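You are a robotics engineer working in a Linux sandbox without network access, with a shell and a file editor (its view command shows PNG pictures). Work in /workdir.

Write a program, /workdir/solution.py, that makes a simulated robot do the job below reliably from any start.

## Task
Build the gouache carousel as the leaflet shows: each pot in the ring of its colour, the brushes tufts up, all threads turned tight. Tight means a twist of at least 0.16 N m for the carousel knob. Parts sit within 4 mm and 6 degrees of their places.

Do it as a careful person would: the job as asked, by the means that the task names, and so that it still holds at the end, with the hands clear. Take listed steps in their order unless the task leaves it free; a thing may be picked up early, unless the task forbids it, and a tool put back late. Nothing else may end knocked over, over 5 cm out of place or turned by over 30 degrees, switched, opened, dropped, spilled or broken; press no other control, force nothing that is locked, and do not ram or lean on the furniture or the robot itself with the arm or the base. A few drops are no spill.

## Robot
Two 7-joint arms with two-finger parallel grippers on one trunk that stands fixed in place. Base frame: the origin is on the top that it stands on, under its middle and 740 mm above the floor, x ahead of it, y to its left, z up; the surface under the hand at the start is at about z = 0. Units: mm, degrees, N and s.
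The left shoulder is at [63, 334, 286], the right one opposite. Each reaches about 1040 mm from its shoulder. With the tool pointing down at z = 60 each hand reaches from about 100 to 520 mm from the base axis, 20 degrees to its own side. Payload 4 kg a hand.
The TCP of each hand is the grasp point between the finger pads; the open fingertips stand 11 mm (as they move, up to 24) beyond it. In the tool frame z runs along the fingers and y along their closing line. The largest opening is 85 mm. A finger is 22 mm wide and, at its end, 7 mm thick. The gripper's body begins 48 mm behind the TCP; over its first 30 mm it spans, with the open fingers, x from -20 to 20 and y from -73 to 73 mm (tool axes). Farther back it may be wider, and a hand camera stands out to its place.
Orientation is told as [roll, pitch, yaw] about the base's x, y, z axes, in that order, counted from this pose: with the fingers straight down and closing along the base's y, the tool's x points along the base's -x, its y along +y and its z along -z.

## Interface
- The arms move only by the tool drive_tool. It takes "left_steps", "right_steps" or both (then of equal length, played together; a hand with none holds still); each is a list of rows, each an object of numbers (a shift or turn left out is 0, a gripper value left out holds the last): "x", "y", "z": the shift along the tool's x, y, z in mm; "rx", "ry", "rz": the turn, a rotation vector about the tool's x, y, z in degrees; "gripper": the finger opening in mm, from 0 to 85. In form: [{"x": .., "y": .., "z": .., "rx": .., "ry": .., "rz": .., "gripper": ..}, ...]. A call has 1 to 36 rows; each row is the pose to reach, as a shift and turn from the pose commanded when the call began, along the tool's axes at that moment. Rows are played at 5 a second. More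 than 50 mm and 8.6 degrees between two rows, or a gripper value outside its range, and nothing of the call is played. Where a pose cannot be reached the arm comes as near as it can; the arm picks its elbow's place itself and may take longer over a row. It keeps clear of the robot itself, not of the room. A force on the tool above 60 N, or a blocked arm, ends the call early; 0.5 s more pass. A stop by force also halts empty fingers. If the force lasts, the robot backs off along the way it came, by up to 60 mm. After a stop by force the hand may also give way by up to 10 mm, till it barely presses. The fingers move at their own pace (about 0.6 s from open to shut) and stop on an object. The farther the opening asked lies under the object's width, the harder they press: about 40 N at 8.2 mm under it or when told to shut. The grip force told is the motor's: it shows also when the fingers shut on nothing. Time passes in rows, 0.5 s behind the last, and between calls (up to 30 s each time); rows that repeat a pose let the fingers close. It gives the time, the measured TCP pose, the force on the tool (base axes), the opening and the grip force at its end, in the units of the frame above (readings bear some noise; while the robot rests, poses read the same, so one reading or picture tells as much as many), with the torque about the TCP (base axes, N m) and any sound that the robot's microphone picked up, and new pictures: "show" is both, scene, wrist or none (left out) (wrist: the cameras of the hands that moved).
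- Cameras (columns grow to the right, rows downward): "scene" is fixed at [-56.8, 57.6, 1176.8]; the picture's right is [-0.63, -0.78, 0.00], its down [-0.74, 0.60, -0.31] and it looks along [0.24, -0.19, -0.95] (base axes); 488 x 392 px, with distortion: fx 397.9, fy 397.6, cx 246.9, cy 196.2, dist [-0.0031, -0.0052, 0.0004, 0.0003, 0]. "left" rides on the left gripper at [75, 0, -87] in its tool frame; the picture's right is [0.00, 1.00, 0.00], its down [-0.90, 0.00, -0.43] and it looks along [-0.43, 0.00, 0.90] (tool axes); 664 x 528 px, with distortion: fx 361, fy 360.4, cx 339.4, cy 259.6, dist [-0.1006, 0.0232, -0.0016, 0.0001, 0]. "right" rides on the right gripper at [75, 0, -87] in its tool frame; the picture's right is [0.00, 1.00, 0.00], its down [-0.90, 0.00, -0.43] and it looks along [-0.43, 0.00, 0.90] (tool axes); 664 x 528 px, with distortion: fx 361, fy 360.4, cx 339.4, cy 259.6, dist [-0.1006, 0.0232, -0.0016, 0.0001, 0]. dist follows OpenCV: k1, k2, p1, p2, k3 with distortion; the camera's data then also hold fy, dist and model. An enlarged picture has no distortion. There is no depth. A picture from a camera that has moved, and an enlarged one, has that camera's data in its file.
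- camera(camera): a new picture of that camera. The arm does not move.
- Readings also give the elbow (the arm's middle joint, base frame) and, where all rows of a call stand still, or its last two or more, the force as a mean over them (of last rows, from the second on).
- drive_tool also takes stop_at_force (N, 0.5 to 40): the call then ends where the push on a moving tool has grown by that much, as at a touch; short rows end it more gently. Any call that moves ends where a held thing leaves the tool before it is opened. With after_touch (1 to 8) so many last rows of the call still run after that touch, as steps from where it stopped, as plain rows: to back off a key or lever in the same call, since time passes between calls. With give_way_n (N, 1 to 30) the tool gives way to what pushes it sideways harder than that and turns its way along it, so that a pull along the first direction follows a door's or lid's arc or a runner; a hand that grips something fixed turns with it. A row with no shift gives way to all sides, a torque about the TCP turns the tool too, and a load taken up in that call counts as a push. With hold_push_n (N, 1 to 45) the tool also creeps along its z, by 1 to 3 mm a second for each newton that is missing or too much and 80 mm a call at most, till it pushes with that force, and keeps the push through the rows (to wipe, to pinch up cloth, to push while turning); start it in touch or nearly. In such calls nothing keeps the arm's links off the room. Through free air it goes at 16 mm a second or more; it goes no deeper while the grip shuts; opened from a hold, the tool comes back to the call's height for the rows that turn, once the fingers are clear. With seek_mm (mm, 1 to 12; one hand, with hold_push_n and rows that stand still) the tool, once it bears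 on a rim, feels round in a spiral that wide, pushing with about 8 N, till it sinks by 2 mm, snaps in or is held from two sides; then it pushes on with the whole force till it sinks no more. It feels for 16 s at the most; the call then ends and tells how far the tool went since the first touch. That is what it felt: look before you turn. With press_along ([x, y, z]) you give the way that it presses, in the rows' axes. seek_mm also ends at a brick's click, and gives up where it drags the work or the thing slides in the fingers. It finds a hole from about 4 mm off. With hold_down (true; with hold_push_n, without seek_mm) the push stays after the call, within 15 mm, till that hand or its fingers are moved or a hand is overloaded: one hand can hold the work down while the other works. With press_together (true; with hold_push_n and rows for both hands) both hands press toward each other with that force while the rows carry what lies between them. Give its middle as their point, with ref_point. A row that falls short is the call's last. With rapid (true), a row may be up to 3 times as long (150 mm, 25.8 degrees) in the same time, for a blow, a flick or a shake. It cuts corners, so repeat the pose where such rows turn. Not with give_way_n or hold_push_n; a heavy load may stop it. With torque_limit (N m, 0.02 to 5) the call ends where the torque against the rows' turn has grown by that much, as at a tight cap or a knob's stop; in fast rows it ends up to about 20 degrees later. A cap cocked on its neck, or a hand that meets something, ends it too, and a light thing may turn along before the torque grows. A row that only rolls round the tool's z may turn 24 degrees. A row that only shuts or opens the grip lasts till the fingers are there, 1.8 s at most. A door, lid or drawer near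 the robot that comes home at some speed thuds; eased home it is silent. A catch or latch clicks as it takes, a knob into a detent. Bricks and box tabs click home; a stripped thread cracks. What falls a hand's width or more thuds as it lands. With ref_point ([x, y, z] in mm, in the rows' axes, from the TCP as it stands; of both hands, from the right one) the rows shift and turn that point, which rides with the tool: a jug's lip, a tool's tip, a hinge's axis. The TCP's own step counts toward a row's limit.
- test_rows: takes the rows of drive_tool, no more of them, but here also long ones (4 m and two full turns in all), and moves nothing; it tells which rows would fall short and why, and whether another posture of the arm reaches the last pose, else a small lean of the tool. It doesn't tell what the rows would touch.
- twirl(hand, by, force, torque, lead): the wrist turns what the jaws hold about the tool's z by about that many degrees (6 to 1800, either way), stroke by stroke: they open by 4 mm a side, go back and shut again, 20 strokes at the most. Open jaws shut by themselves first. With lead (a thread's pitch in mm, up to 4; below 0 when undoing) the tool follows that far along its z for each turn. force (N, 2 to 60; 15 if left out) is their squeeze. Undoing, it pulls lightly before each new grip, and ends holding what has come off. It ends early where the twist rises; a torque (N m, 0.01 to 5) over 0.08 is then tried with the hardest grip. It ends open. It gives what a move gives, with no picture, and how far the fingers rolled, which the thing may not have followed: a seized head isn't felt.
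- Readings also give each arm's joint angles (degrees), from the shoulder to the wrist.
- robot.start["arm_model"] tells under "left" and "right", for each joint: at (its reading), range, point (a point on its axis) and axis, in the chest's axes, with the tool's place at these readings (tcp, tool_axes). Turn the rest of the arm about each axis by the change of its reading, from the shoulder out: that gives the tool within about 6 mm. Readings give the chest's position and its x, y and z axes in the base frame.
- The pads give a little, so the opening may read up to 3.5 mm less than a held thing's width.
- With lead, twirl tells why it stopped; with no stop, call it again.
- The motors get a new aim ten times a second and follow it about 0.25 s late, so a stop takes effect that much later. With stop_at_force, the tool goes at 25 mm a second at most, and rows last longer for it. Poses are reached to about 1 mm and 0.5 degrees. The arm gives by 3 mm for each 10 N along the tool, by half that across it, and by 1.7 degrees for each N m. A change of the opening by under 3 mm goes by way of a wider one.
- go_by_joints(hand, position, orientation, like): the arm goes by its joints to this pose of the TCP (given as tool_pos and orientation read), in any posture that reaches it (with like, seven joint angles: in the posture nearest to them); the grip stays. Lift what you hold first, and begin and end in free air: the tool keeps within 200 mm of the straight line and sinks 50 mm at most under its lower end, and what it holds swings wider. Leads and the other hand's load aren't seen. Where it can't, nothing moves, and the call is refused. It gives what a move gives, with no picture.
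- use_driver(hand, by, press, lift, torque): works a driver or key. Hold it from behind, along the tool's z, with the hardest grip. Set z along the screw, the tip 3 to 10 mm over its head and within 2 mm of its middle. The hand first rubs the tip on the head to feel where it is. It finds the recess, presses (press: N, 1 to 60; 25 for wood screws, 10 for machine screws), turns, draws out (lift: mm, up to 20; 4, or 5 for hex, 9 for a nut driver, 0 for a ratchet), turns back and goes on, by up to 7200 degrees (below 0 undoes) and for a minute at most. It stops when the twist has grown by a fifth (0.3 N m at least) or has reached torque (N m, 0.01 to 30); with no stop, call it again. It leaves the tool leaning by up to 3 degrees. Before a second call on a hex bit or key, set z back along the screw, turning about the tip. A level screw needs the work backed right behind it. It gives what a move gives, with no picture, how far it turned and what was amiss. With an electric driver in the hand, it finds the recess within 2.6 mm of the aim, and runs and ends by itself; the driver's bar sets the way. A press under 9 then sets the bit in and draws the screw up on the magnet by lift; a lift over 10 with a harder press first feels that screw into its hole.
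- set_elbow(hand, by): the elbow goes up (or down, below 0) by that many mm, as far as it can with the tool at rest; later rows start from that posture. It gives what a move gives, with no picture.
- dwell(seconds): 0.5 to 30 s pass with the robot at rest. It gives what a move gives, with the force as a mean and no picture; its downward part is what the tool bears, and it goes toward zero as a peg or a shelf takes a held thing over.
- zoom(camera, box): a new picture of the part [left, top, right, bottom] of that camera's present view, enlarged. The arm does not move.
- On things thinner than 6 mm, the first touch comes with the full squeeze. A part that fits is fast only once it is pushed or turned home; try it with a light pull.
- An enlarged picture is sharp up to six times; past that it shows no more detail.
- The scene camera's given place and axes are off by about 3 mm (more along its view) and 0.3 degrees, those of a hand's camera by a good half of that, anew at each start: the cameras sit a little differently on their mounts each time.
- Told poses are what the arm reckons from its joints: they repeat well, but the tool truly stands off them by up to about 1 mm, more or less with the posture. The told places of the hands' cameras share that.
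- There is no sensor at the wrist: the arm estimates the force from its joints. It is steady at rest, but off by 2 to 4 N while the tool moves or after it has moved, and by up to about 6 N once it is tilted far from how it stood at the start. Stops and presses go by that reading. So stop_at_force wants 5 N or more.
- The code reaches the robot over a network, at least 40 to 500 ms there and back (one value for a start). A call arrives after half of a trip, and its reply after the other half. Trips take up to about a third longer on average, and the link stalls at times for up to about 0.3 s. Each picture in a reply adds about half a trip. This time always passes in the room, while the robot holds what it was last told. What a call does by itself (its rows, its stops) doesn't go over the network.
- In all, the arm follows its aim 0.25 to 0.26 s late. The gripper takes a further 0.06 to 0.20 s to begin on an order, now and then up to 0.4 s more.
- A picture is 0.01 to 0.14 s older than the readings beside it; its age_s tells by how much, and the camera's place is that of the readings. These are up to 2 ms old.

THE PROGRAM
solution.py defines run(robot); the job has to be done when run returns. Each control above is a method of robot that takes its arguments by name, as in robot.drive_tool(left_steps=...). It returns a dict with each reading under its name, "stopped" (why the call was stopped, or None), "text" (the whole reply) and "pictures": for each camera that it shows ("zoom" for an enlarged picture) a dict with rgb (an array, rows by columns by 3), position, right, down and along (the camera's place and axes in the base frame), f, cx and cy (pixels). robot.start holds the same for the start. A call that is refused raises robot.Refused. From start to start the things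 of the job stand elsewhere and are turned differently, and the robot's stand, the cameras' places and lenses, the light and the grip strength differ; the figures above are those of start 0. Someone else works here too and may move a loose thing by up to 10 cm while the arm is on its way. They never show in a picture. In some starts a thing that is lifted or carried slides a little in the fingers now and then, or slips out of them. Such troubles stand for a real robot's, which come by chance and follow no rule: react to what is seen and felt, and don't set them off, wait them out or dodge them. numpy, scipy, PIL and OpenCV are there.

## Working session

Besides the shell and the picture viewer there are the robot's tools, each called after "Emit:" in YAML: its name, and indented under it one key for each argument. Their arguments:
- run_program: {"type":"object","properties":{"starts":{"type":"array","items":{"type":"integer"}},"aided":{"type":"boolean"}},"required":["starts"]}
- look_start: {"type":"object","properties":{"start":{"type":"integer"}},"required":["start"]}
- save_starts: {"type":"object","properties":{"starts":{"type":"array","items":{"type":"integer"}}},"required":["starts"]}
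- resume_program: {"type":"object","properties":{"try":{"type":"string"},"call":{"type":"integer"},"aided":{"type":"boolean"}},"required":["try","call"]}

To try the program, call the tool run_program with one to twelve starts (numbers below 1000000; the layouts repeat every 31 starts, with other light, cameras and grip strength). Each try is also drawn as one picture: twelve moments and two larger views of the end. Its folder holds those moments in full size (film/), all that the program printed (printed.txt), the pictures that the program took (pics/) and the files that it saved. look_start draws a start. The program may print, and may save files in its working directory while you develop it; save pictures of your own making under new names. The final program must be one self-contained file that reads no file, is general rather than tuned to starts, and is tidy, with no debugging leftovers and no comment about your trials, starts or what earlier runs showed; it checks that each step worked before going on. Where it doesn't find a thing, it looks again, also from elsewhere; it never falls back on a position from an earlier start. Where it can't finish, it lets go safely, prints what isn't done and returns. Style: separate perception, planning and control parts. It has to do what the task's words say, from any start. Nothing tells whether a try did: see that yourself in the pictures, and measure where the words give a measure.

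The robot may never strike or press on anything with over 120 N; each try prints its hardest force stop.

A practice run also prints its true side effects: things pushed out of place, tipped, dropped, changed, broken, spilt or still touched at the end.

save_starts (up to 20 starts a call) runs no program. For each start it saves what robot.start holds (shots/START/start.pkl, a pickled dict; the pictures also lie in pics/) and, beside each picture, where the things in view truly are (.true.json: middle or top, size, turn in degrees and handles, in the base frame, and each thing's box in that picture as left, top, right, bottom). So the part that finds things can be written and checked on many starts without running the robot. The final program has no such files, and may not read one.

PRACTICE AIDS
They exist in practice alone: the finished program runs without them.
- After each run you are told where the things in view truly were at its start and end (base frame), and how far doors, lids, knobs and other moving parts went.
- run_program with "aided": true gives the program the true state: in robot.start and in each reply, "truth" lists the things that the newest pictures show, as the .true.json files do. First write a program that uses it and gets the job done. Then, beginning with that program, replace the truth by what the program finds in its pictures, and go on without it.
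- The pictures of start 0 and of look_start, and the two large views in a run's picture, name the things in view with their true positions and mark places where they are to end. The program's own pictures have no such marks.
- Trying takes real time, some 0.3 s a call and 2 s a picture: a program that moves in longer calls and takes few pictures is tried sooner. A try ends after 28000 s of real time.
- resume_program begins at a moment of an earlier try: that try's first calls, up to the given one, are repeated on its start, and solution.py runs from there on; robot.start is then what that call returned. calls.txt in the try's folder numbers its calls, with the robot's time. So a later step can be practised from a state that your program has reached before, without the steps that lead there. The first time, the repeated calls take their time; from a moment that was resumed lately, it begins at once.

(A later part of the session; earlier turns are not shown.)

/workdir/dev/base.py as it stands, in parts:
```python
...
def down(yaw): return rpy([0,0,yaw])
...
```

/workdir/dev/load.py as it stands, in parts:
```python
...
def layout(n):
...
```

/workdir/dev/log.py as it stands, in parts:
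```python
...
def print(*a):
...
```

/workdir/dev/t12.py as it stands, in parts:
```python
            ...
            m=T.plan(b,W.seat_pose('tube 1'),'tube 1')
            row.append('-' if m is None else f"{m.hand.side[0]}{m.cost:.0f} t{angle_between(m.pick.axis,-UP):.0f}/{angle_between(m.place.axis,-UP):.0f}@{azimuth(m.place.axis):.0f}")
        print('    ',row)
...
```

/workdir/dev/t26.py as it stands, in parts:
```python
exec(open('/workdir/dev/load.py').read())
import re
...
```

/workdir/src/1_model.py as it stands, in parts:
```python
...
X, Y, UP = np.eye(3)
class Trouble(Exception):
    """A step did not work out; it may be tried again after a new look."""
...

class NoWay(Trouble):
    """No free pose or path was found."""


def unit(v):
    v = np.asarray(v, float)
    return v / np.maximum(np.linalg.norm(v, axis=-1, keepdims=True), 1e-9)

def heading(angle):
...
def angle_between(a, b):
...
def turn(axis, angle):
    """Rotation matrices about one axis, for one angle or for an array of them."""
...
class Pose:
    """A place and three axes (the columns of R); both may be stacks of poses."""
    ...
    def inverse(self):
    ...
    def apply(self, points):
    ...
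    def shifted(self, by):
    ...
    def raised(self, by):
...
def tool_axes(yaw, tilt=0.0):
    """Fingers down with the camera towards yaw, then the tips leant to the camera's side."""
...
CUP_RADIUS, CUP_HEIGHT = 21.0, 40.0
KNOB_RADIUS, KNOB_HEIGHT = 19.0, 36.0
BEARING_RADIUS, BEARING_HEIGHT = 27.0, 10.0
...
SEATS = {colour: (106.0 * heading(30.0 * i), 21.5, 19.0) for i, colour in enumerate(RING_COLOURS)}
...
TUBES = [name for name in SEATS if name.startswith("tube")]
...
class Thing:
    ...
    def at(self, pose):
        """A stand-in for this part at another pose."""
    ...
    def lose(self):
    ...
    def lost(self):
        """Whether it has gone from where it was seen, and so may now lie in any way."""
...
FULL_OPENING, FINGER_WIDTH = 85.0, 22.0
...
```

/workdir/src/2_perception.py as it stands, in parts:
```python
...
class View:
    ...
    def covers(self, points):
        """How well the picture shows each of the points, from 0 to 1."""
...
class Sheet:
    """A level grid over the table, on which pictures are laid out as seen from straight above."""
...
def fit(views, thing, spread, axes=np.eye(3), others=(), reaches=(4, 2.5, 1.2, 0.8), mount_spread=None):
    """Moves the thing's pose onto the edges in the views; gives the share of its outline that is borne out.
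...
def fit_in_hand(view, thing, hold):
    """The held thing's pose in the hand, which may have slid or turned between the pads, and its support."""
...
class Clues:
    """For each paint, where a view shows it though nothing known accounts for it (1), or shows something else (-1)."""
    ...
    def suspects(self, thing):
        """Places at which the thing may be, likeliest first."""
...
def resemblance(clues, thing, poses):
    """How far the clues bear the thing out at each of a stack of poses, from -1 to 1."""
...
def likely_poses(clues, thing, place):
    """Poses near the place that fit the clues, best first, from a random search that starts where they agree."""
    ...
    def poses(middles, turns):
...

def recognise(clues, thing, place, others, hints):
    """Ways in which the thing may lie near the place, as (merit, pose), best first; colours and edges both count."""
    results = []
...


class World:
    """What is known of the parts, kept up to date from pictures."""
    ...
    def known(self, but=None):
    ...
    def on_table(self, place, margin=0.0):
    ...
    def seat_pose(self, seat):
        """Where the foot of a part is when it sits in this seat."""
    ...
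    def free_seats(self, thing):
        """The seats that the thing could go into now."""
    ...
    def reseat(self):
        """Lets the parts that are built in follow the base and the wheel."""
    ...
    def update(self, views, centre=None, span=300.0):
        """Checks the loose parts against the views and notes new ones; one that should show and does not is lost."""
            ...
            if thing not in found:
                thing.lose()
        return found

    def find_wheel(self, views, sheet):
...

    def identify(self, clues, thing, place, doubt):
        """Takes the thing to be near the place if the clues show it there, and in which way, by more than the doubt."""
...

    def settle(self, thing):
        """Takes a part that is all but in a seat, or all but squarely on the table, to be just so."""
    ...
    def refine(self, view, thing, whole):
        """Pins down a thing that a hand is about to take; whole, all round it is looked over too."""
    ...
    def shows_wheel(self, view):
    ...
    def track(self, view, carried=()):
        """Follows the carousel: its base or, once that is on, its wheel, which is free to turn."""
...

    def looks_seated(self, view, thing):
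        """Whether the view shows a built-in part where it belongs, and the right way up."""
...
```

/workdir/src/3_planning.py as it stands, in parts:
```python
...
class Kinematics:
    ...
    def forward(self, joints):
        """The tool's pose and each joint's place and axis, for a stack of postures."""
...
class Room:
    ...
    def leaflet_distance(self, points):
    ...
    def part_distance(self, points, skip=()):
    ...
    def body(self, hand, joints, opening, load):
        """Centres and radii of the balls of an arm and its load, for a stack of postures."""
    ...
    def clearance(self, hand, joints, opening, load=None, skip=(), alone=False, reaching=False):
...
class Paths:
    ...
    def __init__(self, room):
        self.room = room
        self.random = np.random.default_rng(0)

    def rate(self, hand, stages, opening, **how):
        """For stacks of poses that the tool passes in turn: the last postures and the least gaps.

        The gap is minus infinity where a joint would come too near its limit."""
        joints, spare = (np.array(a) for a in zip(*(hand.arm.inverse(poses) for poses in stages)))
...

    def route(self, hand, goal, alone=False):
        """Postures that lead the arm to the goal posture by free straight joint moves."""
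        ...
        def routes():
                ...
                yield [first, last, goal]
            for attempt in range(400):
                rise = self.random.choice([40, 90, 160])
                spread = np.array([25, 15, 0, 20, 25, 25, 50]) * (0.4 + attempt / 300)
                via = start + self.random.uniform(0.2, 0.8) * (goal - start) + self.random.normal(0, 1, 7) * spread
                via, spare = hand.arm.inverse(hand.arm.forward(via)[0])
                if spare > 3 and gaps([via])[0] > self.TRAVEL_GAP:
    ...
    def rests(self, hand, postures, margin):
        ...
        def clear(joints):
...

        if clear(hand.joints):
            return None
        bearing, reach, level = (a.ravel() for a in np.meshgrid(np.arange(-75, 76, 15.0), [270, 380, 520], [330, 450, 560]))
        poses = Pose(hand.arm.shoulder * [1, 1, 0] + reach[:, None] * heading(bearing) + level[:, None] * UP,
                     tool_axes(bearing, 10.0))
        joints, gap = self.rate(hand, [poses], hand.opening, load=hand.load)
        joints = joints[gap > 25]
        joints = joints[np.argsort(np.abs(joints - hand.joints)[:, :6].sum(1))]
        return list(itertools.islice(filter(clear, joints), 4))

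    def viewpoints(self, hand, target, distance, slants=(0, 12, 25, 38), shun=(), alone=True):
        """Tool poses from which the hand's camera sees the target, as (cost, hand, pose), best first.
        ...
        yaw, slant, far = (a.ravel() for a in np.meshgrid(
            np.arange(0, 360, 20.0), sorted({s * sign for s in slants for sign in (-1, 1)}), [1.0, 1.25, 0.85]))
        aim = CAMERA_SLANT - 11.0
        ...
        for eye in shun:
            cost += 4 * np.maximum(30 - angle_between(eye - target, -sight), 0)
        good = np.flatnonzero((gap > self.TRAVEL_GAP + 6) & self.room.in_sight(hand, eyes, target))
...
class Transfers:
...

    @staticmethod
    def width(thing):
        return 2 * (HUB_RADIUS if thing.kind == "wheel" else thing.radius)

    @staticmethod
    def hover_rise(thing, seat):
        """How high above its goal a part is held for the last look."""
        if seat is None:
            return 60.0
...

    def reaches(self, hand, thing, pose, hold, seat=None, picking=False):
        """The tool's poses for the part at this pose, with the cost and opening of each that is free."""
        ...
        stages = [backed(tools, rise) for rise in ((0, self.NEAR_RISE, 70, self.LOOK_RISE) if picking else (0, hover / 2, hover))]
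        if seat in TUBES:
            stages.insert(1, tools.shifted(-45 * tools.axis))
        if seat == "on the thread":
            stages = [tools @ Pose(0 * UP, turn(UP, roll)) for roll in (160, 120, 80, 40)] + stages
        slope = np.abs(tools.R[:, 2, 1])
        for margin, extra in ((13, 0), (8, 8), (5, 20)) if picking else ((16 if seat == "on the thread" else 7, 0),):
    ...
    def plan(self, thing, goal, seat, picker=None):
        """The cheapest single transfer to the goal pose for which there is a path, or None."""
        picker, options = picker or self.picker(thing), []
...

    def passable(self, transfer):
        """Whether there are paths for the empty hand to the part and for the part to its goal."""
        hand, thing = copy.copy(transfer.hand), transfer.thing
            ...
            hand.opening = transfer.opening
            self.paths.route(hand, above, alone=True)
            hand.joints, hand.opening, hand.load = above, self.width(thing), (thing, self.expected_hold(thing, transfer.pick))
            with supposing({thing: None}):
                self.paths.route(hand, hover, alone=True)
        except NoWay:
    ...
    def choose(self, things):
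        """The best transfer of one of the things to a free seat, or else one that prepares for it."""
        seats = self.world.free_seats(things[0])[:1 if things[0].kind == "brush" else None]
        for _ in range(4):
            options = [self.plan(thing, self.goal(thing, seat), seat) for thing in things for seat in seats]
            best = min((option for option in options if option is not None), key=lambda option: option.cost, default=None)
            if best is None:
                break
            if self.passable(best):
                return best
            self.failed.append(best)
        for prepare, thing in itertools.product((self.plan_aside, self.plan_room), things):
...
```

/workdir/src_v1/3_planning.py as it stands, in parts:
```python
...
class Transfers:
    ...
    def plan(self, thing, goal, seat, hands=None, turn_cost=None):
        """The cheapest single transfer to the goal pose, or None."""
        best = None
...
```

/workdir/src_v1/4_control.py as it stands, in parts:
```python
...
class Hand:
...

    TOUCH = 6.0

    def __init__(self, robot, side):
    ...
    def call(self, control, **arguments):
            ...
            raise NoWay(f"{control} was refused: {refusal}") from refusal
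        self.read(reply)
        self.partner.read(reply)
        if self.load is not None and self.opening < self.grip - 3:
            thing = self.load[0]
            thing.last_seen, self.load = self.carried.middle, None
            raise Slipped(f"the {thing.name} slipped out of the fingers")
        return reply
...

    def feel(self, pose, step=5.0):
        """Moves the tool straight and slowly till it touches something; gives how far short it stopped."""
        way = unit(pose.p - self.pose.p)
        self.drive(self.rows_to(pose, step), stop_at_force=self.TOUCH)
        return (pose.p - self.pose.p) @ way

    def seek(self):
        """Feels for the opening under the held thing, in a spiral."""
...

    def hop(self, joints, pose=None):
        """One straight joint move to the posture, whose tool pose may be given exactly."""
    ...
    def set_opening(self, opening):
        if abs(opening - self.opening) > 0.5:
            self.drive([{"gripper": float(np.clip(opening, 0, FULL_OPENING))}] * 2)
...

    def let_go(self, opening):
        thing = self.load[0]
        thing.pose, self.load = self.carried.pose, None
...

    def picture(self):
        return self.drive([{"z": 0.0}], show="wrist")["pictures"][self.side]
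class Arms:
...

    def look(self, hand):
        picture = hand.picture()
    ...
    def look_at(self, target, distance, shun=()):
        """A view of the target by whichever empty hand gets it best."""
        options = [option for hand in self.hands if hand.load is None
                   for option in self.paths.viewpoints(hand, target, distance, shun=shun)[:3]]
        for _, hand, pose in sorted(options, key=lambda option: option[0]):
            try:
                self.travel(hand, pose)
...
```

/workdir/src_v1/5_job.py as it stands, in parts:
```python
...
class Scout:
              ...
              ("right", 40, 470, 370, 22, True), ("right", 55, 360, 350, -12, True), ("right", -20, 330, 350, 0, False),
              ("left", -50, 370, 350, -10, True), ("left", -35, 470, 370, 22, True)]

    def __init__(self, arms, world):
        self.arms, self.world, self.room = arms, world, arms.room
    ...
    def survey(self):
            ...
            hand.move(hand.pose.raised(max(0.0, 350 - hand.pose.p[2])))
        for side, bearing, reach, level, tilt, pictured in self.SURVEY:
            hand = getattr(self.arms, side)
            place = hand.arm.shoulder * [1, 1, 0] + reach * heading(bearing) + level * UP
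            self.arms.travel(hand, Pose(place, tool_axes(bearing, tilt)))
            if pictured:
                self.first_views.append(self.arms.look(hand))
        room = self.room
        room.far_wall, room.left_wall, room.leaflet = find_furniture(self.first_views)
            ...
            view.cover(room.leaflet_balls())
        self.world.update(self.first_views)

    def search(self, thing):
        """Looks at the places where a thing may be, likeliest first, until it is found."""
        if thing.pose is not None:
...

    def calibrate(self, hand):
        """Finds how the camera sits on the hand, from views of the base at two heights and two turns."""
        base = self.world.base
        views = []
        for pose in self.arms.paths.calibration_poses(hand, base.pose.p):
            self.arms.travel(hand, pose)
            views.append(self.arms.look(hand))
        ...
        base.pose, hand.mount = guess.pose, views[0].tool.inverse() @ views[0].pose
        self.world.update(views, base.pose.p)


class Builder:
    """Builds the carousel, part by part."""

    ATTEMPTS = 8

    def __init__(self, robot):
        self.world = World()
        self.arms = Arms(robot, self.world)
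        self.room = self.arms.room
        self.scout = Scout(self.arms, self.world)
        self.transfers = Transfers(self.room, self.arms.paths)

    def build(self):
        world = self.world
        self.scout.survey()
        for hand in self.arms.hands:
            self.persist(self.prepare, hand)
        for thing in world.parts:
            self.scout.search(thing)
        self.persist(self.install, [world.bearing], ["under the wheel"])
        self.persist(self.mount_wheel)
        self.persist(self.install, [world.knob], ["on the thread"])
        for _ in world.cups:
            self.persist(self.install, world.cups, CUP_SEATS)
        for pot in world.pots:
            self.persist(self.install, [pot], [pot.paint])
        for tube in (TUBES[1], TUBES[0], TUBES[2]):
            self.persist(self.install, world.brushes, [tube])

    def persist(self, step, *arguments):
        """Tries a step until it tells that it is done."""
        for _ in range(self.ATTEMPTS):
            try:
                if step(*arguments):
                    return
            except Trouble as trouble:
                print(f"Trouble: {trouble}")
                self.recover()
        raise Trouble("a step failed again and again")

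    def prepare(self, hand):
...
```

```bash
cd /workdir && python3 - <<'E'
p='src/2_perception.py'; s=open(p).read()
a=s.index("def recognise("); b=s.index("class World:")
s=s[:a]+s[b:]
a=s.index("    def identify("); b=s.index("    def settle(")
s=s[:a]+'''    def recognise(self, clues, thing, place):
        """The likeliest pose of a thing near the place, its merit by colours and edges, and its lead over unlike poses."""
        seats = [self.seat_pose(seat) for seat in self.free_seats(thing) if thing is not self.wheel]
        views, others, results = [clue.view for clue in clues], self.known(but=thing), []
        for pose in likely_poses(clues, thing, place) + [seat for seat in seats if np.linalg.norm(seat.p - place) < 80]:
            guess = thing.at(pose)
            support = fit(views, guess, [3, 3, 3, 6, 6, 6], others=others, reaches=(4, 2.5, 1.5, 1.2, 0.8, 0.6))
            results.append((min(resemblance(clues, guess, guess.pose) + support, 2.4 * support), guess.pose))
        merit, pose = max(results, key=lambda result: result[0])
        unlike = [worth for worth, other in results if 40 < angle_between(other.axis, pose.axis) < (140 if thing is self.bearing else 181)]
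        return pose, merit, merit - max(unlike, default=0.0)

    def accept(self, clues, thing, pose):
        """Notes a recognised part; a pot is taken for the one whose colour it shows best."""
        if thing.kind == "pot":
            thing = max((pot for pot in self.pots if pot.seat is None),
                        key=lambda pot: resemblance(clues, pot, pose) + 0.12 * (pot.pose is None))
        thing.pose = pose
        self.settle(thing)

'''+s[b:]
open(p,'w').write(s)

p='src/3_planning.py'; s=open(p).read()
s=s.replace('''        if clear(hand.joints):
            return None
        bearing, reach, level''','''        if clear(hand.joints):
            return None
        return list(itertools.islice(filter(clear, self.high_postures(hand)), 4))

    def high_postures(self, hand):
        """Free postures with the hand well above the table, nearest first."""
        bearing, reach, level''')
s=s.replace('''        joints = joints[np.argsort(np.abs(joints - hand.joints)[:, :6].sum(1))]
        return list(itertools.islice(filter(clear, joints), 4))
''','''        return joints[np.argsort(np.abs(joints - hand.joints)[:, :6].sum(1))]
''')
s=s.replace("slants=(0, 12, 25, 38), shun=(), alone=True","slants=(0, 12, 25, 36, 46), shun=(), alone=True").replace("[1.0, 1.25, 0.85]","[1.0, 1.25, 0.85, 1.6]")
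s=s.replace("cost += 4 * np.maximum(30 - angle_between(eye - target, -sight), 0)","cost += 3 * np.maximum(45 - angle_between(eye - target, -sight), 0)")
open(p,'w').write(s)

p='src/4_control.py'; s=open(p).read()
s=s.replace('''        self.read(reply)
        self.partner.read(reply)
        if self.load is not None and self.opening < self.grip - 3:
            thing = self.load[0]
            thing.last_seen, self.load = self.carried.middle, None
''','''        before = self.pose.p
        self.read(reply)
        self.partner.read(reply)
        if self.load is not None and self.opening < self.grip - 3:
            thing, back = self.load[0], before - self.pose.p
            thing.last_seen, self.load = self.carried.middle + unit(back) * min(np.linalg.norm(back) / 2, 80), None
''')
a=s.index("    def seek("); b=s.index("    def hop(")
s=s[:a]+s[b:]
s=s.replace('''    def picture(self):''','''    def twirl(self, by):
        """Turns the knob between the fingers on its thread; tells whether its twist ended that."""
        reply = self.call("twirl", hand=self.side, by=by, force=20.0, torque=self.TWIST_ASKED, lead=math.copysign(THREAD_PITCH, by))
        return "twist" in (reply["stopped"] or "")

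    def twist(self):
        """The twist (N m) with which the knob between the fingers resists a small further turn."""
        opening = self.opening
        self.drive([{"gripper": 0.0}] * 3)
        rest = self.torque
        self.drive([{"rz": 2.0}] * 3)
        twist = (rest - self.torque) @ self.pose.axis
        self.set_opening(opening)
        return twist

    def picture(self):''')
s=s.replace('''    TOUCH = 6.0
''','''    TOUCH, TWIST_ASKED = 6.0, 0.25
''')
a=s.index("    def look(self, hand):")
s=s[:a]+'''    def lift(self, hand):
        """Takes a hand up from among the parts, letting go of whatever it pinches without knowing."""
        if hand.load is None and hand.squeezing:
            hand.set_opening(hand.opening + 10)
        for _ in range(3):
            centres, radii = self.room.body(hand, hand.joints, hand.opening, hand.load)
            if (np.minimum(self.room.part_distance(centres), centres[:, 2]) - radii).min() < 20:
                hand.move(backed(hand.pose, 35.0), step=15.0)

    def park(self, hand, shun):
        """Takes a hand high up and away from a place."""
        for posture in self.paths.high_postures(hand)[:40]:
            if np.hypot(*(hand.arm.forward(posture)[0].p - shun)[:2]) > 240:
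                with contextlib.suppress(NoWay):
                    for via in self.paths.route(hand, posture):
                        hand.hop(via)
                    return

'''+s[a:]
s=s.replace('''        """A view of the target by whichever empty hand gets it best."""
''','''        """A view of the target by whichever empty hand gets it best."""
        for hand in self.hands:
            if hand.load is None and self.room.clearance(hand, hand.joints[None], FULL_OPENING)[0] > 5:
                hand.set_opening(FULL_OPENING)
''')
s=s.replace("self.paths.viewpoints(hand, target, distance, shun=shun)[:3]]","self.paths.viewpoints(hand, target, distance, shun=shun)[:5]]")
s=s.replace("if abs(opening - self.opening) > 0.5:","if abs(opening - self.opening) > 1:")
open(p,'w').write(s)
p='src/1_model.py'; s=open(p).read()
s=s.replace("KNOB_RADIUS, KNOB_HEIGHT = 19.0, 36.0","KNOB_RADIUS, KNOB_HEIGHT, THREAD_PITCH = 19.0, 36.0, 1.25\nTIGHT_TWIST = 0.16")
open(p,'w').write(s)

p='src/5_job.py'; s=open(p).read()
a=s.index("    def search(self, thing):"); b=s.index("    def calibrate(")
s=s[:a]+'''    def glance(self, target, distance, shun=()):
        """A view of the target, with all that it shows brought up to date."""
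        view = self.arms.look_at(target, distance, shun)
        if self.world.wheel.seat is not None and self.world.shows_wheel(view):
            with contextlib.suppress(Trouble):
                self.world.track(view)
        self.world.update([view], target)
        return view

    def search(self, thing):
        """Looks at the places where a thing may be, likeliest first, until it is found."""
        world = self.world
        if thing.pose is not None:
            return
        places = Sheet(*world.table, 25.0).points + 20 * UP
        chance = np.where(self.room.leaflet_distance(places) > 0, 1.0, 0.0)
        hunches = []
        if thing.lost:
            chance *= 0.01 + np.exp(-np.linalg.norm((places - thing.last_seen)[..., :2], axis=-1) / 80)
            hunches = [thing.at(world.seat_pose(seat)).middle for seat in world.free_seats(thing)] + [thing.last_seen * [1, 1, 0] + 30 * UP]
            hunches = [place for place in hunches if np.hypot(*(place - thing.last_seen)[:2]) < 120]
        else:
            for view in self.first_views:
                chance *= 1 - 0.97 * view.covers(places)
        eyes, examined = [], []
        for _ in range(self.SEARCH_VIEWS):
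            target = places[np.unravel_index(cv2.GaussianBlur(chance, (0, 0), 1.5).argmax(), chance.shape)]
            try:
                view = self.glance(target, 320.0, eyes)
            except NoWay:
                chance *= np.where(np.linalg.norm(places - target, axis=-1) < 90, 0.05, 1.0)
                continue
            for place in [*Clues(view, world, thing).suspects(thing)[:2], *hunches]:
                if thing.pose is None and sum(np.linalg.norm(place - old) < 30 for old in examined) < 2:
                    examined.append(place)
                    self.examine(thing, place)
            if thing.pose is not None:
                return
            hunches = []
            eyes.append(view.pose.p)
            chance *= 1 - 0.8 * view.covers(places)
        raise Missing(f"the {thing.name} was not found")

    def examine(self, thing, place):
        """Looks at a place from several sides until it is clear whether and how the thing lies there."""
        clues = []
        for doubt in (np.inf, np.inf, 0.1, 0.06, 0.0):
            try:
                view = self.glance(place, 170.0 + max(thing.radius, 0.5 * thing.height), [clue.view.pose.p for clue in clues])
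            except NoWay:
                return
            if thing.pose is not None:
                return
            clues.append(Clues(view, self.world, thing))
            pose, merit, lead = self.world.recognise(clues, thing, place)
            if merit < 0.5:
                return
            if merit > 0.7 and lead > doubt:
                return self.world.accept(clues, thing, pose)
            place = thing.at(pose).middle

    def inspect(self):
        """Looks the carousel over; a part that cannot be seen in its seat is lost."""
        views = []
        for thing in self.world.parts:
            if thing.seat in SEATS and not any(self.world.looks_seated(view, thing) for view in views):
                for count in range(2):
                    views.append(self.glance(thing.middle, 260.0, [view.pose.p for view in views[len(views) - count:]]))
                    if self.world.looks_seated(views[-1], thing):
                        break
                else:
                    print(f"The {thing.name} does not show in its seat")
                    thing.lose()

'''+s[b:]
s=s.replace('''("left", -35, 470, 370, 22, True)]
''','''("left", -35, 470, 370, 22, True)]
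    SEARCH_VIEWS = 20
''')
s=s.replace('''        for side, bearing, reach, level, tilt, pictured in self.SURVEY:
            hand = getattr(self.arms, side)
            place = hand.arm.shoulder * [1, 1, 0] + reach * heading(bearing) + level * UP
            self.arms.travel(hand, Pose(place, tool_axes(bearing, tilt)))
            if pictured:
                self.first_views.append(self.arms.look(hand))
''','''        aside = 2.0 * len(self.first_views)
        for side, bearing, reach, level, tilt, pictured in self.SURVEY:
            hand = getattr(self.arms, side)
            place = hand.arm.shoulder * [1, 1, 0] + reach * heading(bearing) + level * UP
            with contextlib.suppress(NoWay):
                self.arms.travel(hand, Pose(place, tool_axes(bearing + aside, tilt)))
                if pictured:
                    self.first_views.append(self.arms.look(hand))
''')
s=s.replace('''        self.world.update(self.first_views)

''','''        self.world.update(self.first_views)
        return True

''')
s=s.replace('''        base = self.world.base
        views = []
''','''        base = self.world.base
        self.search(base)
        views = []
''').replace('''        self.world.update(views, base.pose.p)
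''','''        self.world.update(views, base.pose.p)
        return True
''')
s=s[:s.index("class Builder:")]+'''class Builder:
    """Builds the carousel in the leaflet's order."""

    ATTEMPTS = 10

    def __init__(self, robot):
        self.world = world = World()
        self.arms = Arms(robot, world)
        self.room = self.arms.room
        self.scout = Scout(self.arms, world)
        self.transfers = Transfers(self.room, self.arms.paths)
        self.steps = [[world.bearing], [world.wheel], [world.knob], world.cups, *([pot] for pot in world.pots), world.brushes]
        self.tight = False
        self.missing = set()

    def build(self):
        world = self.world
        self.persist(self.scout.survey)
        for hand in self.arms.hands:
            self.persist(self.scout.calibrate, hand)
        for step in self.steps[:3]:
            self.persist(self.install, step)
        self.persist(self.tighten)
        for _ in range(3):
            self.fill_wheel()
            self.persist(self.inspect)
            if not self.undone():
                return

    def fill_wheel(self):
        """Works on the first step that is not done, again and again; one that will not work is left out."""
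        steps = self.steps[3:]
        for _ in range(2 * len(self.world.parts)):
            step = next((step for step in steps if any(thing.seat is None for thing in step)), None)
            if step is None:
                return
            try:
                self.persist(self.install, step)
            except Trouble as trouble:
                print(f"Going on without the {step[0].name}: {trouble}")
                steps.remove(step)

    def persist(self, step, *arguments):
        """Tries a step until it tells that it is done."""
        troubled = False
        for _ in range(self.ATTEMPTS):
            try:
                if troubled or any(hand.load for hand in self.arms.hands):
                    self.recover()
                if step(*arguments):
                    return
                troubled = False
            except Missing:
                raise
            except Trouble as trouble:
                print(f"Trouble: {trouble}")
                troubled = True
        raise Trouble("a step failed again and again")

    def recover(self):
        """Gets both hands empty and up."""
        for hand in self.arms.hands:
            self.arms.lift(hand)
            if hand.load is not None:
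                self.put_down(hand)

    def put_down(self, hand):
        """Puts the held thing on a free place of the table."""
        thing = hand.load[0]
        for rest in self.transfers.resting_poses(thing, thing.last_seen):
            with contextlib.suppress(NoWay):
                return self.place(hand, rest, None, hand.pose)
        raise NoWay(f"there is no place to put the {thing.name} down")

    def inspect(self):
        self.scout.inspect()
        return True

    def find_all(self, needed):
        """Searches for every part whose place is unknown, since the hands must not run into one."""
        for thing in [self.world.base, *needed, *self.world.parts]:
            if thing in needed or thing not in self.missing:
                try:
                    self.scout.search(thing)
                except Missing:
                    self.missing.add(thing)
        if all(thing.pose is None for thing in needed):
            raise Missing(f"the {needed[0].name} was not found")

    def install(self, things):
        """Brings one of the things into a seat, or a step nearer to that; tells whether one is in."""
        loose = [thing for thing in things if thing.seat is None]
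        if not loose:
            return True
        self.find_all(loose)
        if any(thing.seat is not None for thing in loose):
            return True
        transfer = self.transfers.choose([thing for thing in loose if thing.pose is not None])
        print(f"The {transfer.hand.side} hand takes the {transfer.thing.name} to: {transfer.seat or 'a free place'}")
        self.transfers.failed.append(transfer)
        self.pick(transfer)
        self.place(transfer.hand, transfer.goal, transfer.seat, transfer.place)
        self.transfers.failed.clear()
        return transfer.seat is not None

    def pick(self, transfer):
        hand, thing, pick = transfer.hand, transfer.thing, transfer.pick
        high, near = Transfers.LOOK_RISE, Transfers.NEAR_RISE
        hand.set_opening(transfer.opening)
        self.arms.travel(hand, backed(pick, high), then=[pick])
        for rise in (high, near):
            if rise == near:
                hand.move(backed(pick, near))
            before = thing.pose
            self.world.refine(self.arms.look(hand), thing, whole=rise == high)
            pick = self.transfers.follow(transfer, pick, before)
        try:
            if hand.feel(pick) > 2.5:
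                raise Trouble(f"the fingers met something on their way to the {thing.name}")
            hand.take(thing, self.transfers.width(thing))
        finally:
            thing.lose()
        if hand.feel(backed(pick, 20.0), force=25.0) > 3:
            hand.let_go(transfer.opening)
            thing.lose()
            raise Trouble(f"the {thing.name} is caught on something")
        hand.move(backed(pick, high))

    def measure_hold(self, hand, view):
        """Measures how the held thing sits in the fingers; tells whether it was seen clearly."""
        thing, hold = hand.load
        hold, support = fit_in_hand(view, thing, hold)
        if support > 0.3:
            hand.load = (thing, hold)
        return support > 0.3

    def place(self, hand, goal, seat, tool):
        """Sets the held thing down at the goal, with the tool turned about as given."""
        thing = hand.load[0]
        hover, mouth = Transfers.hover_rise(thing, seat), self.transfers.mouth(thing, seat)
        tool, release = self.transfers.placement(hand, goal, seat, tool)
        self.arms.travel(hand, tool.raised(hover), then=self.transfers.working_poses(tool, seat))
        for _ in range(3):
            for rise in (mouth + 12, mouth + 3):
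                view = self.arms.look(hand)
                if not self.measure_hold(hand, view) and seat is not None:
                    raise Trouble(f"the {thing.name} was not seen clearly in the hand")
                if seat is not None:
                    if thing.kind != "wheel":
                        self.world.track(view, [hand.carried])
                    goal = self.transfers.goal(thing, seat)
                tool, release = self.transfers.placement(hand, goal, seat, tool)
                hand.move(tool.raised(rise), step=15.0)
            short = hand.feel(tool, step=2.0)
            if short < (10 if seat == "on the thread" else 2.5) or seat is None:
                break
            print(f"Trouble: the {thing.name} stopped {short:.1f} mm short of its place")
            hand.move(tool.raised(mouth + 15), step=10.0)
        else:
            raise Trouble(f"the {thing.name} does not go into its place")
        if seat == "on the thread":
            return self.screw(hand, tool)
        hand.let_go(release)
        thing.seat = seat
        if thing.kind != "wheel":
            thing.pose = goal
        self.world.reseat()
        hand.move(hand.pose.shifted(-45 * hand.pose.axis) if seat in TUBES else hand.pose.raised(hover), step=15.0)
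        if short >= 2.5 or seat is not None and not self.confirm(hand, thing):
            thing.lose()
            raise Trouble(f"the {thing.name} does not stand as it should")

    def confirm(self, hand, thing):
        """Whether the hand's camera, or else a second look, shows the thing in its seat."""
        view = self.arms.look(hand)
        with contextlib.suppress(Trouble):
            self.world.track(view)
        return self.world.looks_seated(view, thing) or self.world.looks_seated(self.scout.glance(thing.middle, 220.0), thing)

    def screw(self, hand, tool):
        """Turns the knob between the fingers down; the tool pose is that for the knob fully down."""
        knob = self.world.knob
        hand.load, knob.seat = None, "on the thread"
        self.world.reseat()
        twist = 0.0
        for _ in range(6):
            resisted = hand.twirl(1800.0)
            hand.move(tool)
            twist = hand.twist() if resisted else 0.0
            if twist > 1.25 * TIGHT_TWIST:
                break
        hand.move(tool.raised(Transfers.hover_rise(knob, knob.seat)))
        self.tight = twist > 1.25 * TIGHT_TWIST and self.confirm(hand, knob)
        print(f"The knob resists with {twist:.2f} N m and is {'' if self.tight else 'not yet '}down tight")

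    def tighten(self):
        """Unless the knob is down tight, backs it off by a turn, as for a crossed thread, and turns it down anew."""
        knob = self.world.knob
        if self.tight:
            return True
        if knob.seat is None:
            return self.install([knob]) and self.tight
        transfer = self.transfers.plan(knob, knob.pose, knob.seat)
        if transfer is None:
            raise NoWay("no hand gets at the knob")
        hand, tool = transfer.hand, transfer.place
        hand.set_opening(self.transfers.width(knob) + 18)
        self.arms.travel(hand, tool.raised(Transfers.hover_rise(knob, knob.seat)), then=self.transfers.working_poses(tool, knob.seat))
        if not self.world.knob_on_spindle(self.arms.look(hand)):
            knob.lose()
            raise Trouble("the knob is not on the spindle")
        hand.feel(tool)
        hand.twirl(-360.0)
        self.screw(hand, tool)
        return self.tight

    def undone(self):
        """What is still to do, in words."""
        world = self.world
        left = [f"the {thing.name} is not in its place" for thing in world.parts if thing.seat is None and thing is not world.base]
        return left + ["the knob is not tight"] * (not self.tight)

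    def finish(self):
        """Leaves the hands empty and clear of the work, and tells how it stands."""
        for hand in self.arms.hands:
            with contextlib.suppress(Trouble):
                self.persist(lambda: self.recover() or True)
            with contextlib.suppress(Trouble):
                if hand.load is not None:
                    hand.feel(hand.pose.raised(-hand.carried.lowest))
                    hand.let_go(hand.opening + 10)
                    self.arms.lift(hand)
                if self.world.base.pose is not None:
                    self.arms.park(hand, self.world.base.pose.p)
        print("Not done: " + "; ".join(self.undone()) if self.undone() else "The carousel is built.")


def run(robot):
    builder = Builder(robot)
    try:
        builder.build()
    except Trouble as trouble:
        print(f"Giving up: {trouble}")
    finally:
        builder.finish()
'''
open(p,'w').write(s)

p='src/1_model.py'; s=open(p).read()
s=s.replace('''class NoWay(Trouble):
    """No free pose or path was found."""
''','''class NoWay(Trouble):
    """No free pose or path was found."""


class Missing(Trouble):
    """A part was looked for everywhere in vain."""
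''')
open(p,'w').write(s)
p='src/4_control.py'; s=open(p).read()
s=s.replace("def feel(self, pose, step=5.0):","def feel(self, pose, step=5.0, force=TOUCH):").replace("stop_at_force=self.TOUCH","stop_at_force=force")
s=s.replace('''        thing.lose()

    def let_go''','''
    def let_go''')
open(p,'w').write(s)
p='src/3_planning.py'; s=open(p).read()
s=s.replace('''        if seat in TUBES:
            stages.insert(1, tools.shifted(-45 * tools.axis))
        if seat == "on the thread":
            stages = [tools @ Pose(0 * UP, turn(UP, roll)) for roll in (160, 120, 80, 40)] + stages
''','''        stages[:1] = self.working_poses(tools, seat)
''')
s=s.replace('''    def reaches(self, hand, thing, pose''','''    @staticmethod
    def working_poses(tools, seat):
        """The poses that the tool takes at a seat: it rolls with the knob, and draws back from a brush."""
        if seat == "on the thread":
            return [tools @ Pose(0 * UP, turn(UP, roll)) for roll in (160, 120, 80, 40, 0)]
        return [tools.shifted(-45 * tools.axis), tools] if seat in TUBES else [tools]

    def reaches(self, hand, thing, pose''')
s=s.replace('''        seats = self.world.free_seats(things[0])[:1 if things[0].kind == "brush" else None]
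''','''        seats = self.world.free_seats(things[0])[:1 if things[0].kind == "brush" else None]
        in_the_way = self.under_wheel() if things[0].kind == "wheel" else []
        for thing in in_the_way:
            transfer = self.plan_aside(thing)
            if transfer is not None:
                return transfer
        if in_the_way or not seats:
            raise NoWay(f"the place for the {things[0].name} is not free")
''')
open(p,'w').write(s)
p='src/2_perception.py'; s=open(p).read()
s=s.replace('''    def looks_seated(''','''    def knob_on_spindle(self, view):
        """Whether the view shows the knob on the spindle, however far it is turned down."""
        return any(fit([view], self.knob.at(self.knob.pose.raised(rise)), [1, 1, 3, 2, 2, 0]) > 0.42 for rise in (0, 4, 8))

    def looks_seated(''')
open(p,'w').write(s)
E
cat > dev/t13.py <<'E'
exec(open('/workdir/dev/load.py').read())
# dry run of the planner over whole jobs
DEBUG=globals().get('DEBUG')
def tele(h,q,pose=None):
    if h.load and W.wheel.seat and h.load[0].kind!='knob':
        m=h.arm.forward(np.linspace(h.joints,q,40))[0].apply(h.load[0].at(h.load[1]).middle); d=np.linalg.norm(np.diff(m,axis=0),axis=1); r=np.hypot(*(m-W.wheel.pose.p)[1:,:2].T)
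        stat['len']+=round(d.sum()); stat['over']+=round(d[r<135].sum()); stat['in']+=round(d[r<85].sum()); stat['off']+=round(d[~W.on_table(m[1:],40)].sum())
    h.joints=np.array(q); h.pose=pose or h.arm.forward(q)[0]; stat['hops']+=1
Hand.hop=tele
if sys.argv[1]=='nd': Paths.detours=lambda *a: iter(()); del sys.argv[1]
for n in map(int,sys.argv[1:]):
    W,room,P,T,L,R=layout(n); t0=time.time(); stat={'hops':0,'len':0,'over':0,'in':0,'off':0}
    A=Arms.__new__(Arms); A.hands=[L,R]; A.room=room; A.paths=P; row=[]
    def go(h,p): h.joints=h.arm.inverse(p)[0]; h.pose=p
    def carry(m):
        h,t=m.hand,m.thing; h.opening=m.opening
        A.travel(h,backed(m.pick,105),then=[m.pick]); pk=T.follow(m,m.pick,t.pose)
        h.load=(t,T.expected_hold(t,m.pick)); t.lose(); h.opening=T.width(t)
        tool,rel=T.placement(h,m.goal,m.seat,m.place); A.travel(h,tool.raised(T.hover_rise(t,m.seat)),then=T.working_poses(tool,m.seat))
        t.pose=tool@h.load[1]; h.load=None; t.seat=m.seat; h.opening=rel
        if t.kind=='brush' and m.seat: go(h,tool.shifted(-45*tool.axis))
        W.reseat(); T.failed.clear()
        row.append(f"{t.paint[:3]}{'' if m.seat else '*'}:{h.side[0]}{m.cost:.0f}"+(f"/{angle_between(m.place.axis,-UP):.0f}" if angle_between(m.place.axis,-UP)>1 else ''))
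    def install(ts):
        while any(t.seat is None and t.pose for t in ts): carry(T.choose([t for t in ts if t.seat is None and t.pose]))
    try:
        for h in (L,R):
            for p in P.calibration_poses(h,W.base.pose.p): A.travel(h,p)
        for ts in [[W.bearing],[W.wheel],[W.knob],W.cups]+[[p] for p in W.pots]+[W.brushes]: install(ts)
    except Trouble as e:
        row.append('FAIL '+repr(e))
        if DEBUG: DEBUG(e)
    print(n,' '.join(row),stat,round(time.time()-t0),'s',flush=True)
E
export OMP_NUM_THREADS=1 OPENBLAS_NUM_THREADS=1; (timeout 560 python3 dev/t13.py 1 3 4 7 10 12 > /tmp/a.txt 2>&1 &  timeout 560 python3 dev/t13.py nd 1 3 4 7 > /tmp/b.txt 2>&1; wait); cat /tmp/a.txt; grep -o "{'hops.*" /tmp/b.txt
```

```text
1 bea:l22 ora*:r2 ros*:r3 whe:l8 kno:l24 cup:l7 cup:r13 sca:r7 ora:r6 gol:l7 lem:l15/12 tur:r7 cob:r15/12 vio:r25/24 ros:r7 whi:l10 bla:l12 umb:l9 gre:r28/24 bru:r32/60 bru:r39/60 bru:r33/60 {'hops': 103, 'len': 7342, 'over': 1171, 'in': 269, 'off': 0} 18 s
3 bea:l23 tur*:l5 cob*:l3 umb*:l1 gre*:r10/12 whe:l11 kno:r6 cup:r14 cup:r15/12 sca:r24/24 ora:r9 gol:r17/12 lem:r8 tur:l10 cob:l6 vio:r24/24 ros:r46/36 whi:l32/24 bla:l13 umb:l5 gre:r26/24 bru:r43/80 bru:r67/70 bru:r68/65 {'hops': 105, 'len': 6614, 'over': 1650, 'in': 586, 'off': 0} 28 s
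4 bea:r26 whe:l19 kno:r9 cup:l7 cup:l11 sca:l9 ora:l6 gol:l8 lem:l9 tur:l30/24 cob:l6 vio:l6 ros:l13 whi:r8 bla:r13 umb:r6 gre:r7 bru:l34/60 bru:l33/60 bru:l40/60 {'hops': 93, 'len': 6347, 'over': 1369, 'in': 444, 'off': 0} 16 s
7 bea:r35/12 sca*:r2 cob*:r4 whi*:r3 umb*:l2 whe:l20 kno:r7 cup:l7 cup:r8 sca:r6 ora:r7 gol:l19 lem:l9 tur:l17/12 cob:l7 vio:l6 ros:l12 whi:l7 bla:l25/12 umb:l6 gre:l11 bru:l36/60 bru:l33/60 bru:l37/52 {'hops': 105, 'len': 6368, 'over': 1259, 'in': 341, 'off': 0} 19 s
10 bea:l24/12 cup*:r4 cob*:l2 umb*:l3 whe:l14 kno:r7 cup:l7 cup:r9 sca:l7 ora:r7 gol:l8 lem:l7 tur:r7 cob:r7 vio:r34/36 ros:l16 whi:r16/12 bla:l9 umb:l6 gre:r10 bru:r53/80 bru:l57/65 FAIL NoWay('no free path') {'hops': 112, 'len': 6582, 'over': 1104, 'in': 204, 'off': 0} 17 s
12 bea:l24/12 whe:l16 kno:r7 cup:l5 cup:r12 sca:l29/12 ora:l10 gol:l32/24 lem:r8 tur:r7 cob:r7 vio:r7 ros:l15 whi:r16/12 bla:r8 umb:l7 gre:l11 bru:l45/60 bru:l46/60 bru:l57/60 {'hops': 103, 'len': 7043, 'over': 1183, 'in': 347, 'off': 0} 18 s
{'hops': 78, 'len': 5433, 'over': 2393, 'in': 1188, 'off': 0} 20 s
{'hops': 85, 'len': 6263, 'over': 2352, 'in': 823, 'off': 0} 29 s
{'hops': 74, 'len': 5505, 'over': 2171, 'in': 902, 'off': 0} 16 s
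{'hops': 81, 'len': 5569, 'over': 2529, 'in': 1195, 'off': 0} 17 s
```

```bash
cd /workdir && cat > dev/t18.py <<'E'
def DEBUG(e):
    import traceback; print(''.join(traceback.format_tb(e.__traceback__)[-4:]))
    tb=e.__traceback__
    while tb.tb_next: tb=tb.tb_next
    f=tb.tb_frame.f_locals
    if 'start_gap' in f:
        h=f['hand']; print(h.side,'load',h.load,'start',f['start'],f['start_gap'],h.arm.forward(f['start'])[0].p,'goal',f['goal'],f['goal_gap'],h.arm.forward(f['goal'])[0].p,'base',W.base.pose.p,room.far_wall,room.left_wall,room.leaflet)
        print('fails',len(T.failed))
exec(open('/workdir/dev/t13.py').read())
E
export OMP_NUM_THREADS=1 OPENBLAS_NUM_THREADS=1; python3 dev/t18.py 10 | cut -c1-400
```

```text
  File "<string>", line 25, in install
  File "<string>", line 19, in carry
  File "/workdir/src/4_control.py", line 149, in travel
    route = self.paths.route(hand, goal, alone=True)
  File "/workdir/src/3_planning.py", line 264, in route
    raise NoWay("no free path")

right load (<__main__.Thing object at 0x7fb3312dfcf0>, <__main__.Pose object at 0x7fb33123a570>) start [73.53 63.77 -0.   31.81 -8.22 90.14 35.03] 28.605171401276422 [203.33 315.8  136.51] goal [  94.86   65.6    -0.     87.21   58.22  105.14 -157.12] 24.108679818915554 [282.27  39.96 179.97] base [335.93 -12.86   0.  ] 745.0 585.0 (np.float64(530.0), np.float64(-342.5), np.float64(112.5))
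fails 0
10 bea:l24/12 cup*:r4 cob*:l2 umb*:l3 whe:l14 kno:r7 cup:l7 cup:r9 sca:l7 ora:r7 gol:l8 lem:l7 tur:r7 cob:r7 vio:r34/36 ros:l16 whi:r16/12 bla:l9 umb:l6 gre:r10 bru:r53/80 bru:l57/65 FAIL NoWay('no free path') {'hops': 112, 'len': 6582, 'over': 1104, 'in': 204, 'off': 0} 28 s
```

```bash
cd /workdir && python3 - <<'E'
p='src/3_planning.py'; s=open(p).read()
s=s.replace('''        self.room = room
        self.random = np.random.default_rng(0)
''','''        self.room = room
''')
s=s.replace("def route(self, hand, goal, alone=False):","def route(self, hand, goal, alone=False, attempts=1000):")
s=s.replace('''            for attempt in range(400):
                rise = self.random.choice([40, 90, 160])
                spread = np.array([25, 15, 0, 20, 25, 25, 50]) * (0.4 + attempt / 300)
                via = start + self.random.uniform(0.2, 0.8) * (goal - start) + self.random.normal(0, 1, 7) * spread
''','''            random = np.random.default_rng(0)
            for attempt in range(attempts):
                rise = random.choice([40, 90, 160])
                spread = np.array([25, 15, 0, 20, 25, 25, 50]) * min(0.4 + attempt / 300, 1.6)
                via = start + random.uniform(0.2, 0.8) * (goal - start) + random.normal(0, 1, 7) * spread
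''')
s=s.replace('''    def passable(self, transfer):
        """Whether there are paths for the empty hand to the part and for the part to its goal."""''','''    def passable(self, transfer, attempts=60):
        """Whether paths are readily found for the empty hand to the part and for the part to its goal."""''')
s=s.replace("self.paths.route(hand, above, alone=True)","self.paths.route(hand, above, True, attempts)").replace("self.paths.route(hand, hover, alone=True)","self.paths.route(hand, hover, True, attempts)")
s=s.replace('''        for _ in range(4):
            options = [self.plan(''','''        for attempts in (30, 30, 60, 60, 200, 200):
            options = [self.plan(''').replace("if self.passable(best):","if self.passable(best, attempts):")
s=s.replace("The cheapest single transfer to the goal pose for which there is a path, or None.","The cheapest single transfer to the goal pose, or None.")
open(p,'w').write(s)
E
export OMP_NUM_THREADS=1 OPENBLAS_NUM_THREADS=1; (timeout 560 python3 dev/t13.py 10 3 15 > /tmp/a.txt 2>&1 &  timeout 560 python3 dev/t13.py 18 21 26 29 > /tmp/b.txt 2>&1; wait); cat /tmp/a.txt /tmp/b.txt; cat dev/t10.py
```

```text
10 bea:l24/12 cup*:r4 cob*:l2 umb*:l3 whe:l14 kno:r7 cup:l7 cup:r9 sca:l7 ora:r7 gol:l8 lem:l7 tur:r7 cob:r7 vio:r34/36 ros:l16 whi:r16/12 bla:l9 umb:l6 gre:r10 bru:r53/80 bru:l57/65 bru:l82/65 {'hops': 114, 'len': 7075, 'over': 1324, 'in': 351, 'off': 0} 27 s
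3 bea:l23 tur*:l5 cob*:l3 umb*:l1 gre*:r10/12 whe:l11 kno:r6 cup:r14 cup:r15/12 sca:r24/24 ora:r9 gol:r17/12 lem:r8 tur:l10 cob:l6 vio:r24/24 ros:r46/36 whi:l32/24 bla:l13 umb:l5 gre:r26/24 bru:r43/80 bru:r84/65 bru:r87/65 {'hops': 105, 'len': 6558, 'over': 1844, 'in': 809, 'off': 0} 30 s
15 bea:l22 lem*:l2 whe:l7 kno:r12 cup:l6 cup:r7 sca:l6 ora:l6 gol:r9 lem:l9 cob:r7 vio:l9 ros:r12 whi:l9 bla:r9 umb:r7 gre:l18/12 bru:l36/60 bru:l33/60 bru:l37/52 {'hops': 98, 'len': 6015, 'over': 1106, 'in': 354, 'off': 0} 12 s
18 bea:l26/12 cup*:l2 bla*:r6 bru*:l54/12 whe:l9 kno:l19 cup:l5 cup:r10 sca:r6 ora:r7 gol:r9 lem:l9 tur:r6 cob:r6 vio:l16/12 ros:r11 whi:r6 bla:r9 umb:l9 gre:r10 bru:l54/80 bru:l58/65 bru:l69/45 {'hops': 107, 'len': 6197, 'over': 1211, 'in': 238, 'off': 0} 30 s
21 bea:r28 cup*:l4 ora*:r4 whi*:r5 bla*:r2 whe:l8 kno:l18 cup:l5 cup:r7 sca:l6 ora:r7 gol:r9 lem:l18 tur:l6 cob:r12 vio:r13 ros:r10 whi:r6 bla:r6 umb:r8 gre:r9 bru:l42/52 bru:l43/60 bru:l54/65 {'hops': 109, 'len': 6186, 'over': 1109, 'in': 294, 'off': 0} 23 s
26 bea:r35/12 kno*:r4 cup*:r3 lem*:r2 vio*:l2 whe:l5 kno:r7 cup:l5 cup:r8 sca:r6 ora:r7 gol:r8 lem:r10 tur:l8 cob:l5 vio:l6 ros:l11 whi:r8 bla:r7 umb:r7 gre:l11 bru:l36/60 bru:l34/60 bru:l31/60 {'hops': 94, 'len': 5741, 'over': 1619, 'in': 577, 'off': 0} 15 s
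29 bea:l23 gol*:l3 ros*:l3 whe:l22 kno:l18 cup:l6 cup:r12 sca:l7 ora:r7 gol:r8 lem:r10 tur:r8 cob:r8 vio:r5 ros:r10 whi:r16 bla:r8 umb:r6 gre:r7 bru:l32/60 bru:l33/60 bru:l40/60 {'hops': 85, 'len': 5686, 'over': 1588, 'in': 405, 'off': 0} 15 s
exec(open('/workdir/dev/load.py').read())
out={}
for f in SURVEYS:
    views,truth,room=survey(f); t0=time.time()
    far,left,leaf=find_furniture(views); W=World(); W.table=np.array([[far-TABLE_DEPTH,left-TABLE_LENGTH],[far,left]])
    fr,r,l=leaf
    B=np.array([(fr+s*LEAFLET_DEPTH+8,y,s*LEAFLET_HEIGHT-4,20) for s in np.linspace(.06,.96,12) for y in np.linspace(r+25,l-25,17)])
    for v in views: v.cover(B)
    W.update(views)
    bad=[t.name for t in W.things if t.pose is None]; errs=[]
    for n,c,t in truth:
        cand=[u for u in W.parts if u.pose is not None and (u.paint==n or u.kind in n and u.kind!='pot')]
        if cand: errs.append((round(float(min(np.linalg.norm((u.middle-c)[:2]) for u in cand)),1),n))
    print(f.split('/')[-2],round(time.time()-t0,1),'missing',bad,sorted(errs)[-3:],'knob',W.knob.pose and W.knob.pose.p[:2].round(),(np.array(leaf)-W.base.pose.p[[0,1,1]]).round(),[b.pose and round(b.pose.p[2]) for b in W.brushes])
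    out[int(f.split('start')[1].split('/')[0])]=dict(far=far,left=left,leaf=leaf,poses=[t.pose and (t.pose.p,t.pose.R) for t in W.things])
pickle.dump(out,open('dev/layouts.pkl','wb'))
```

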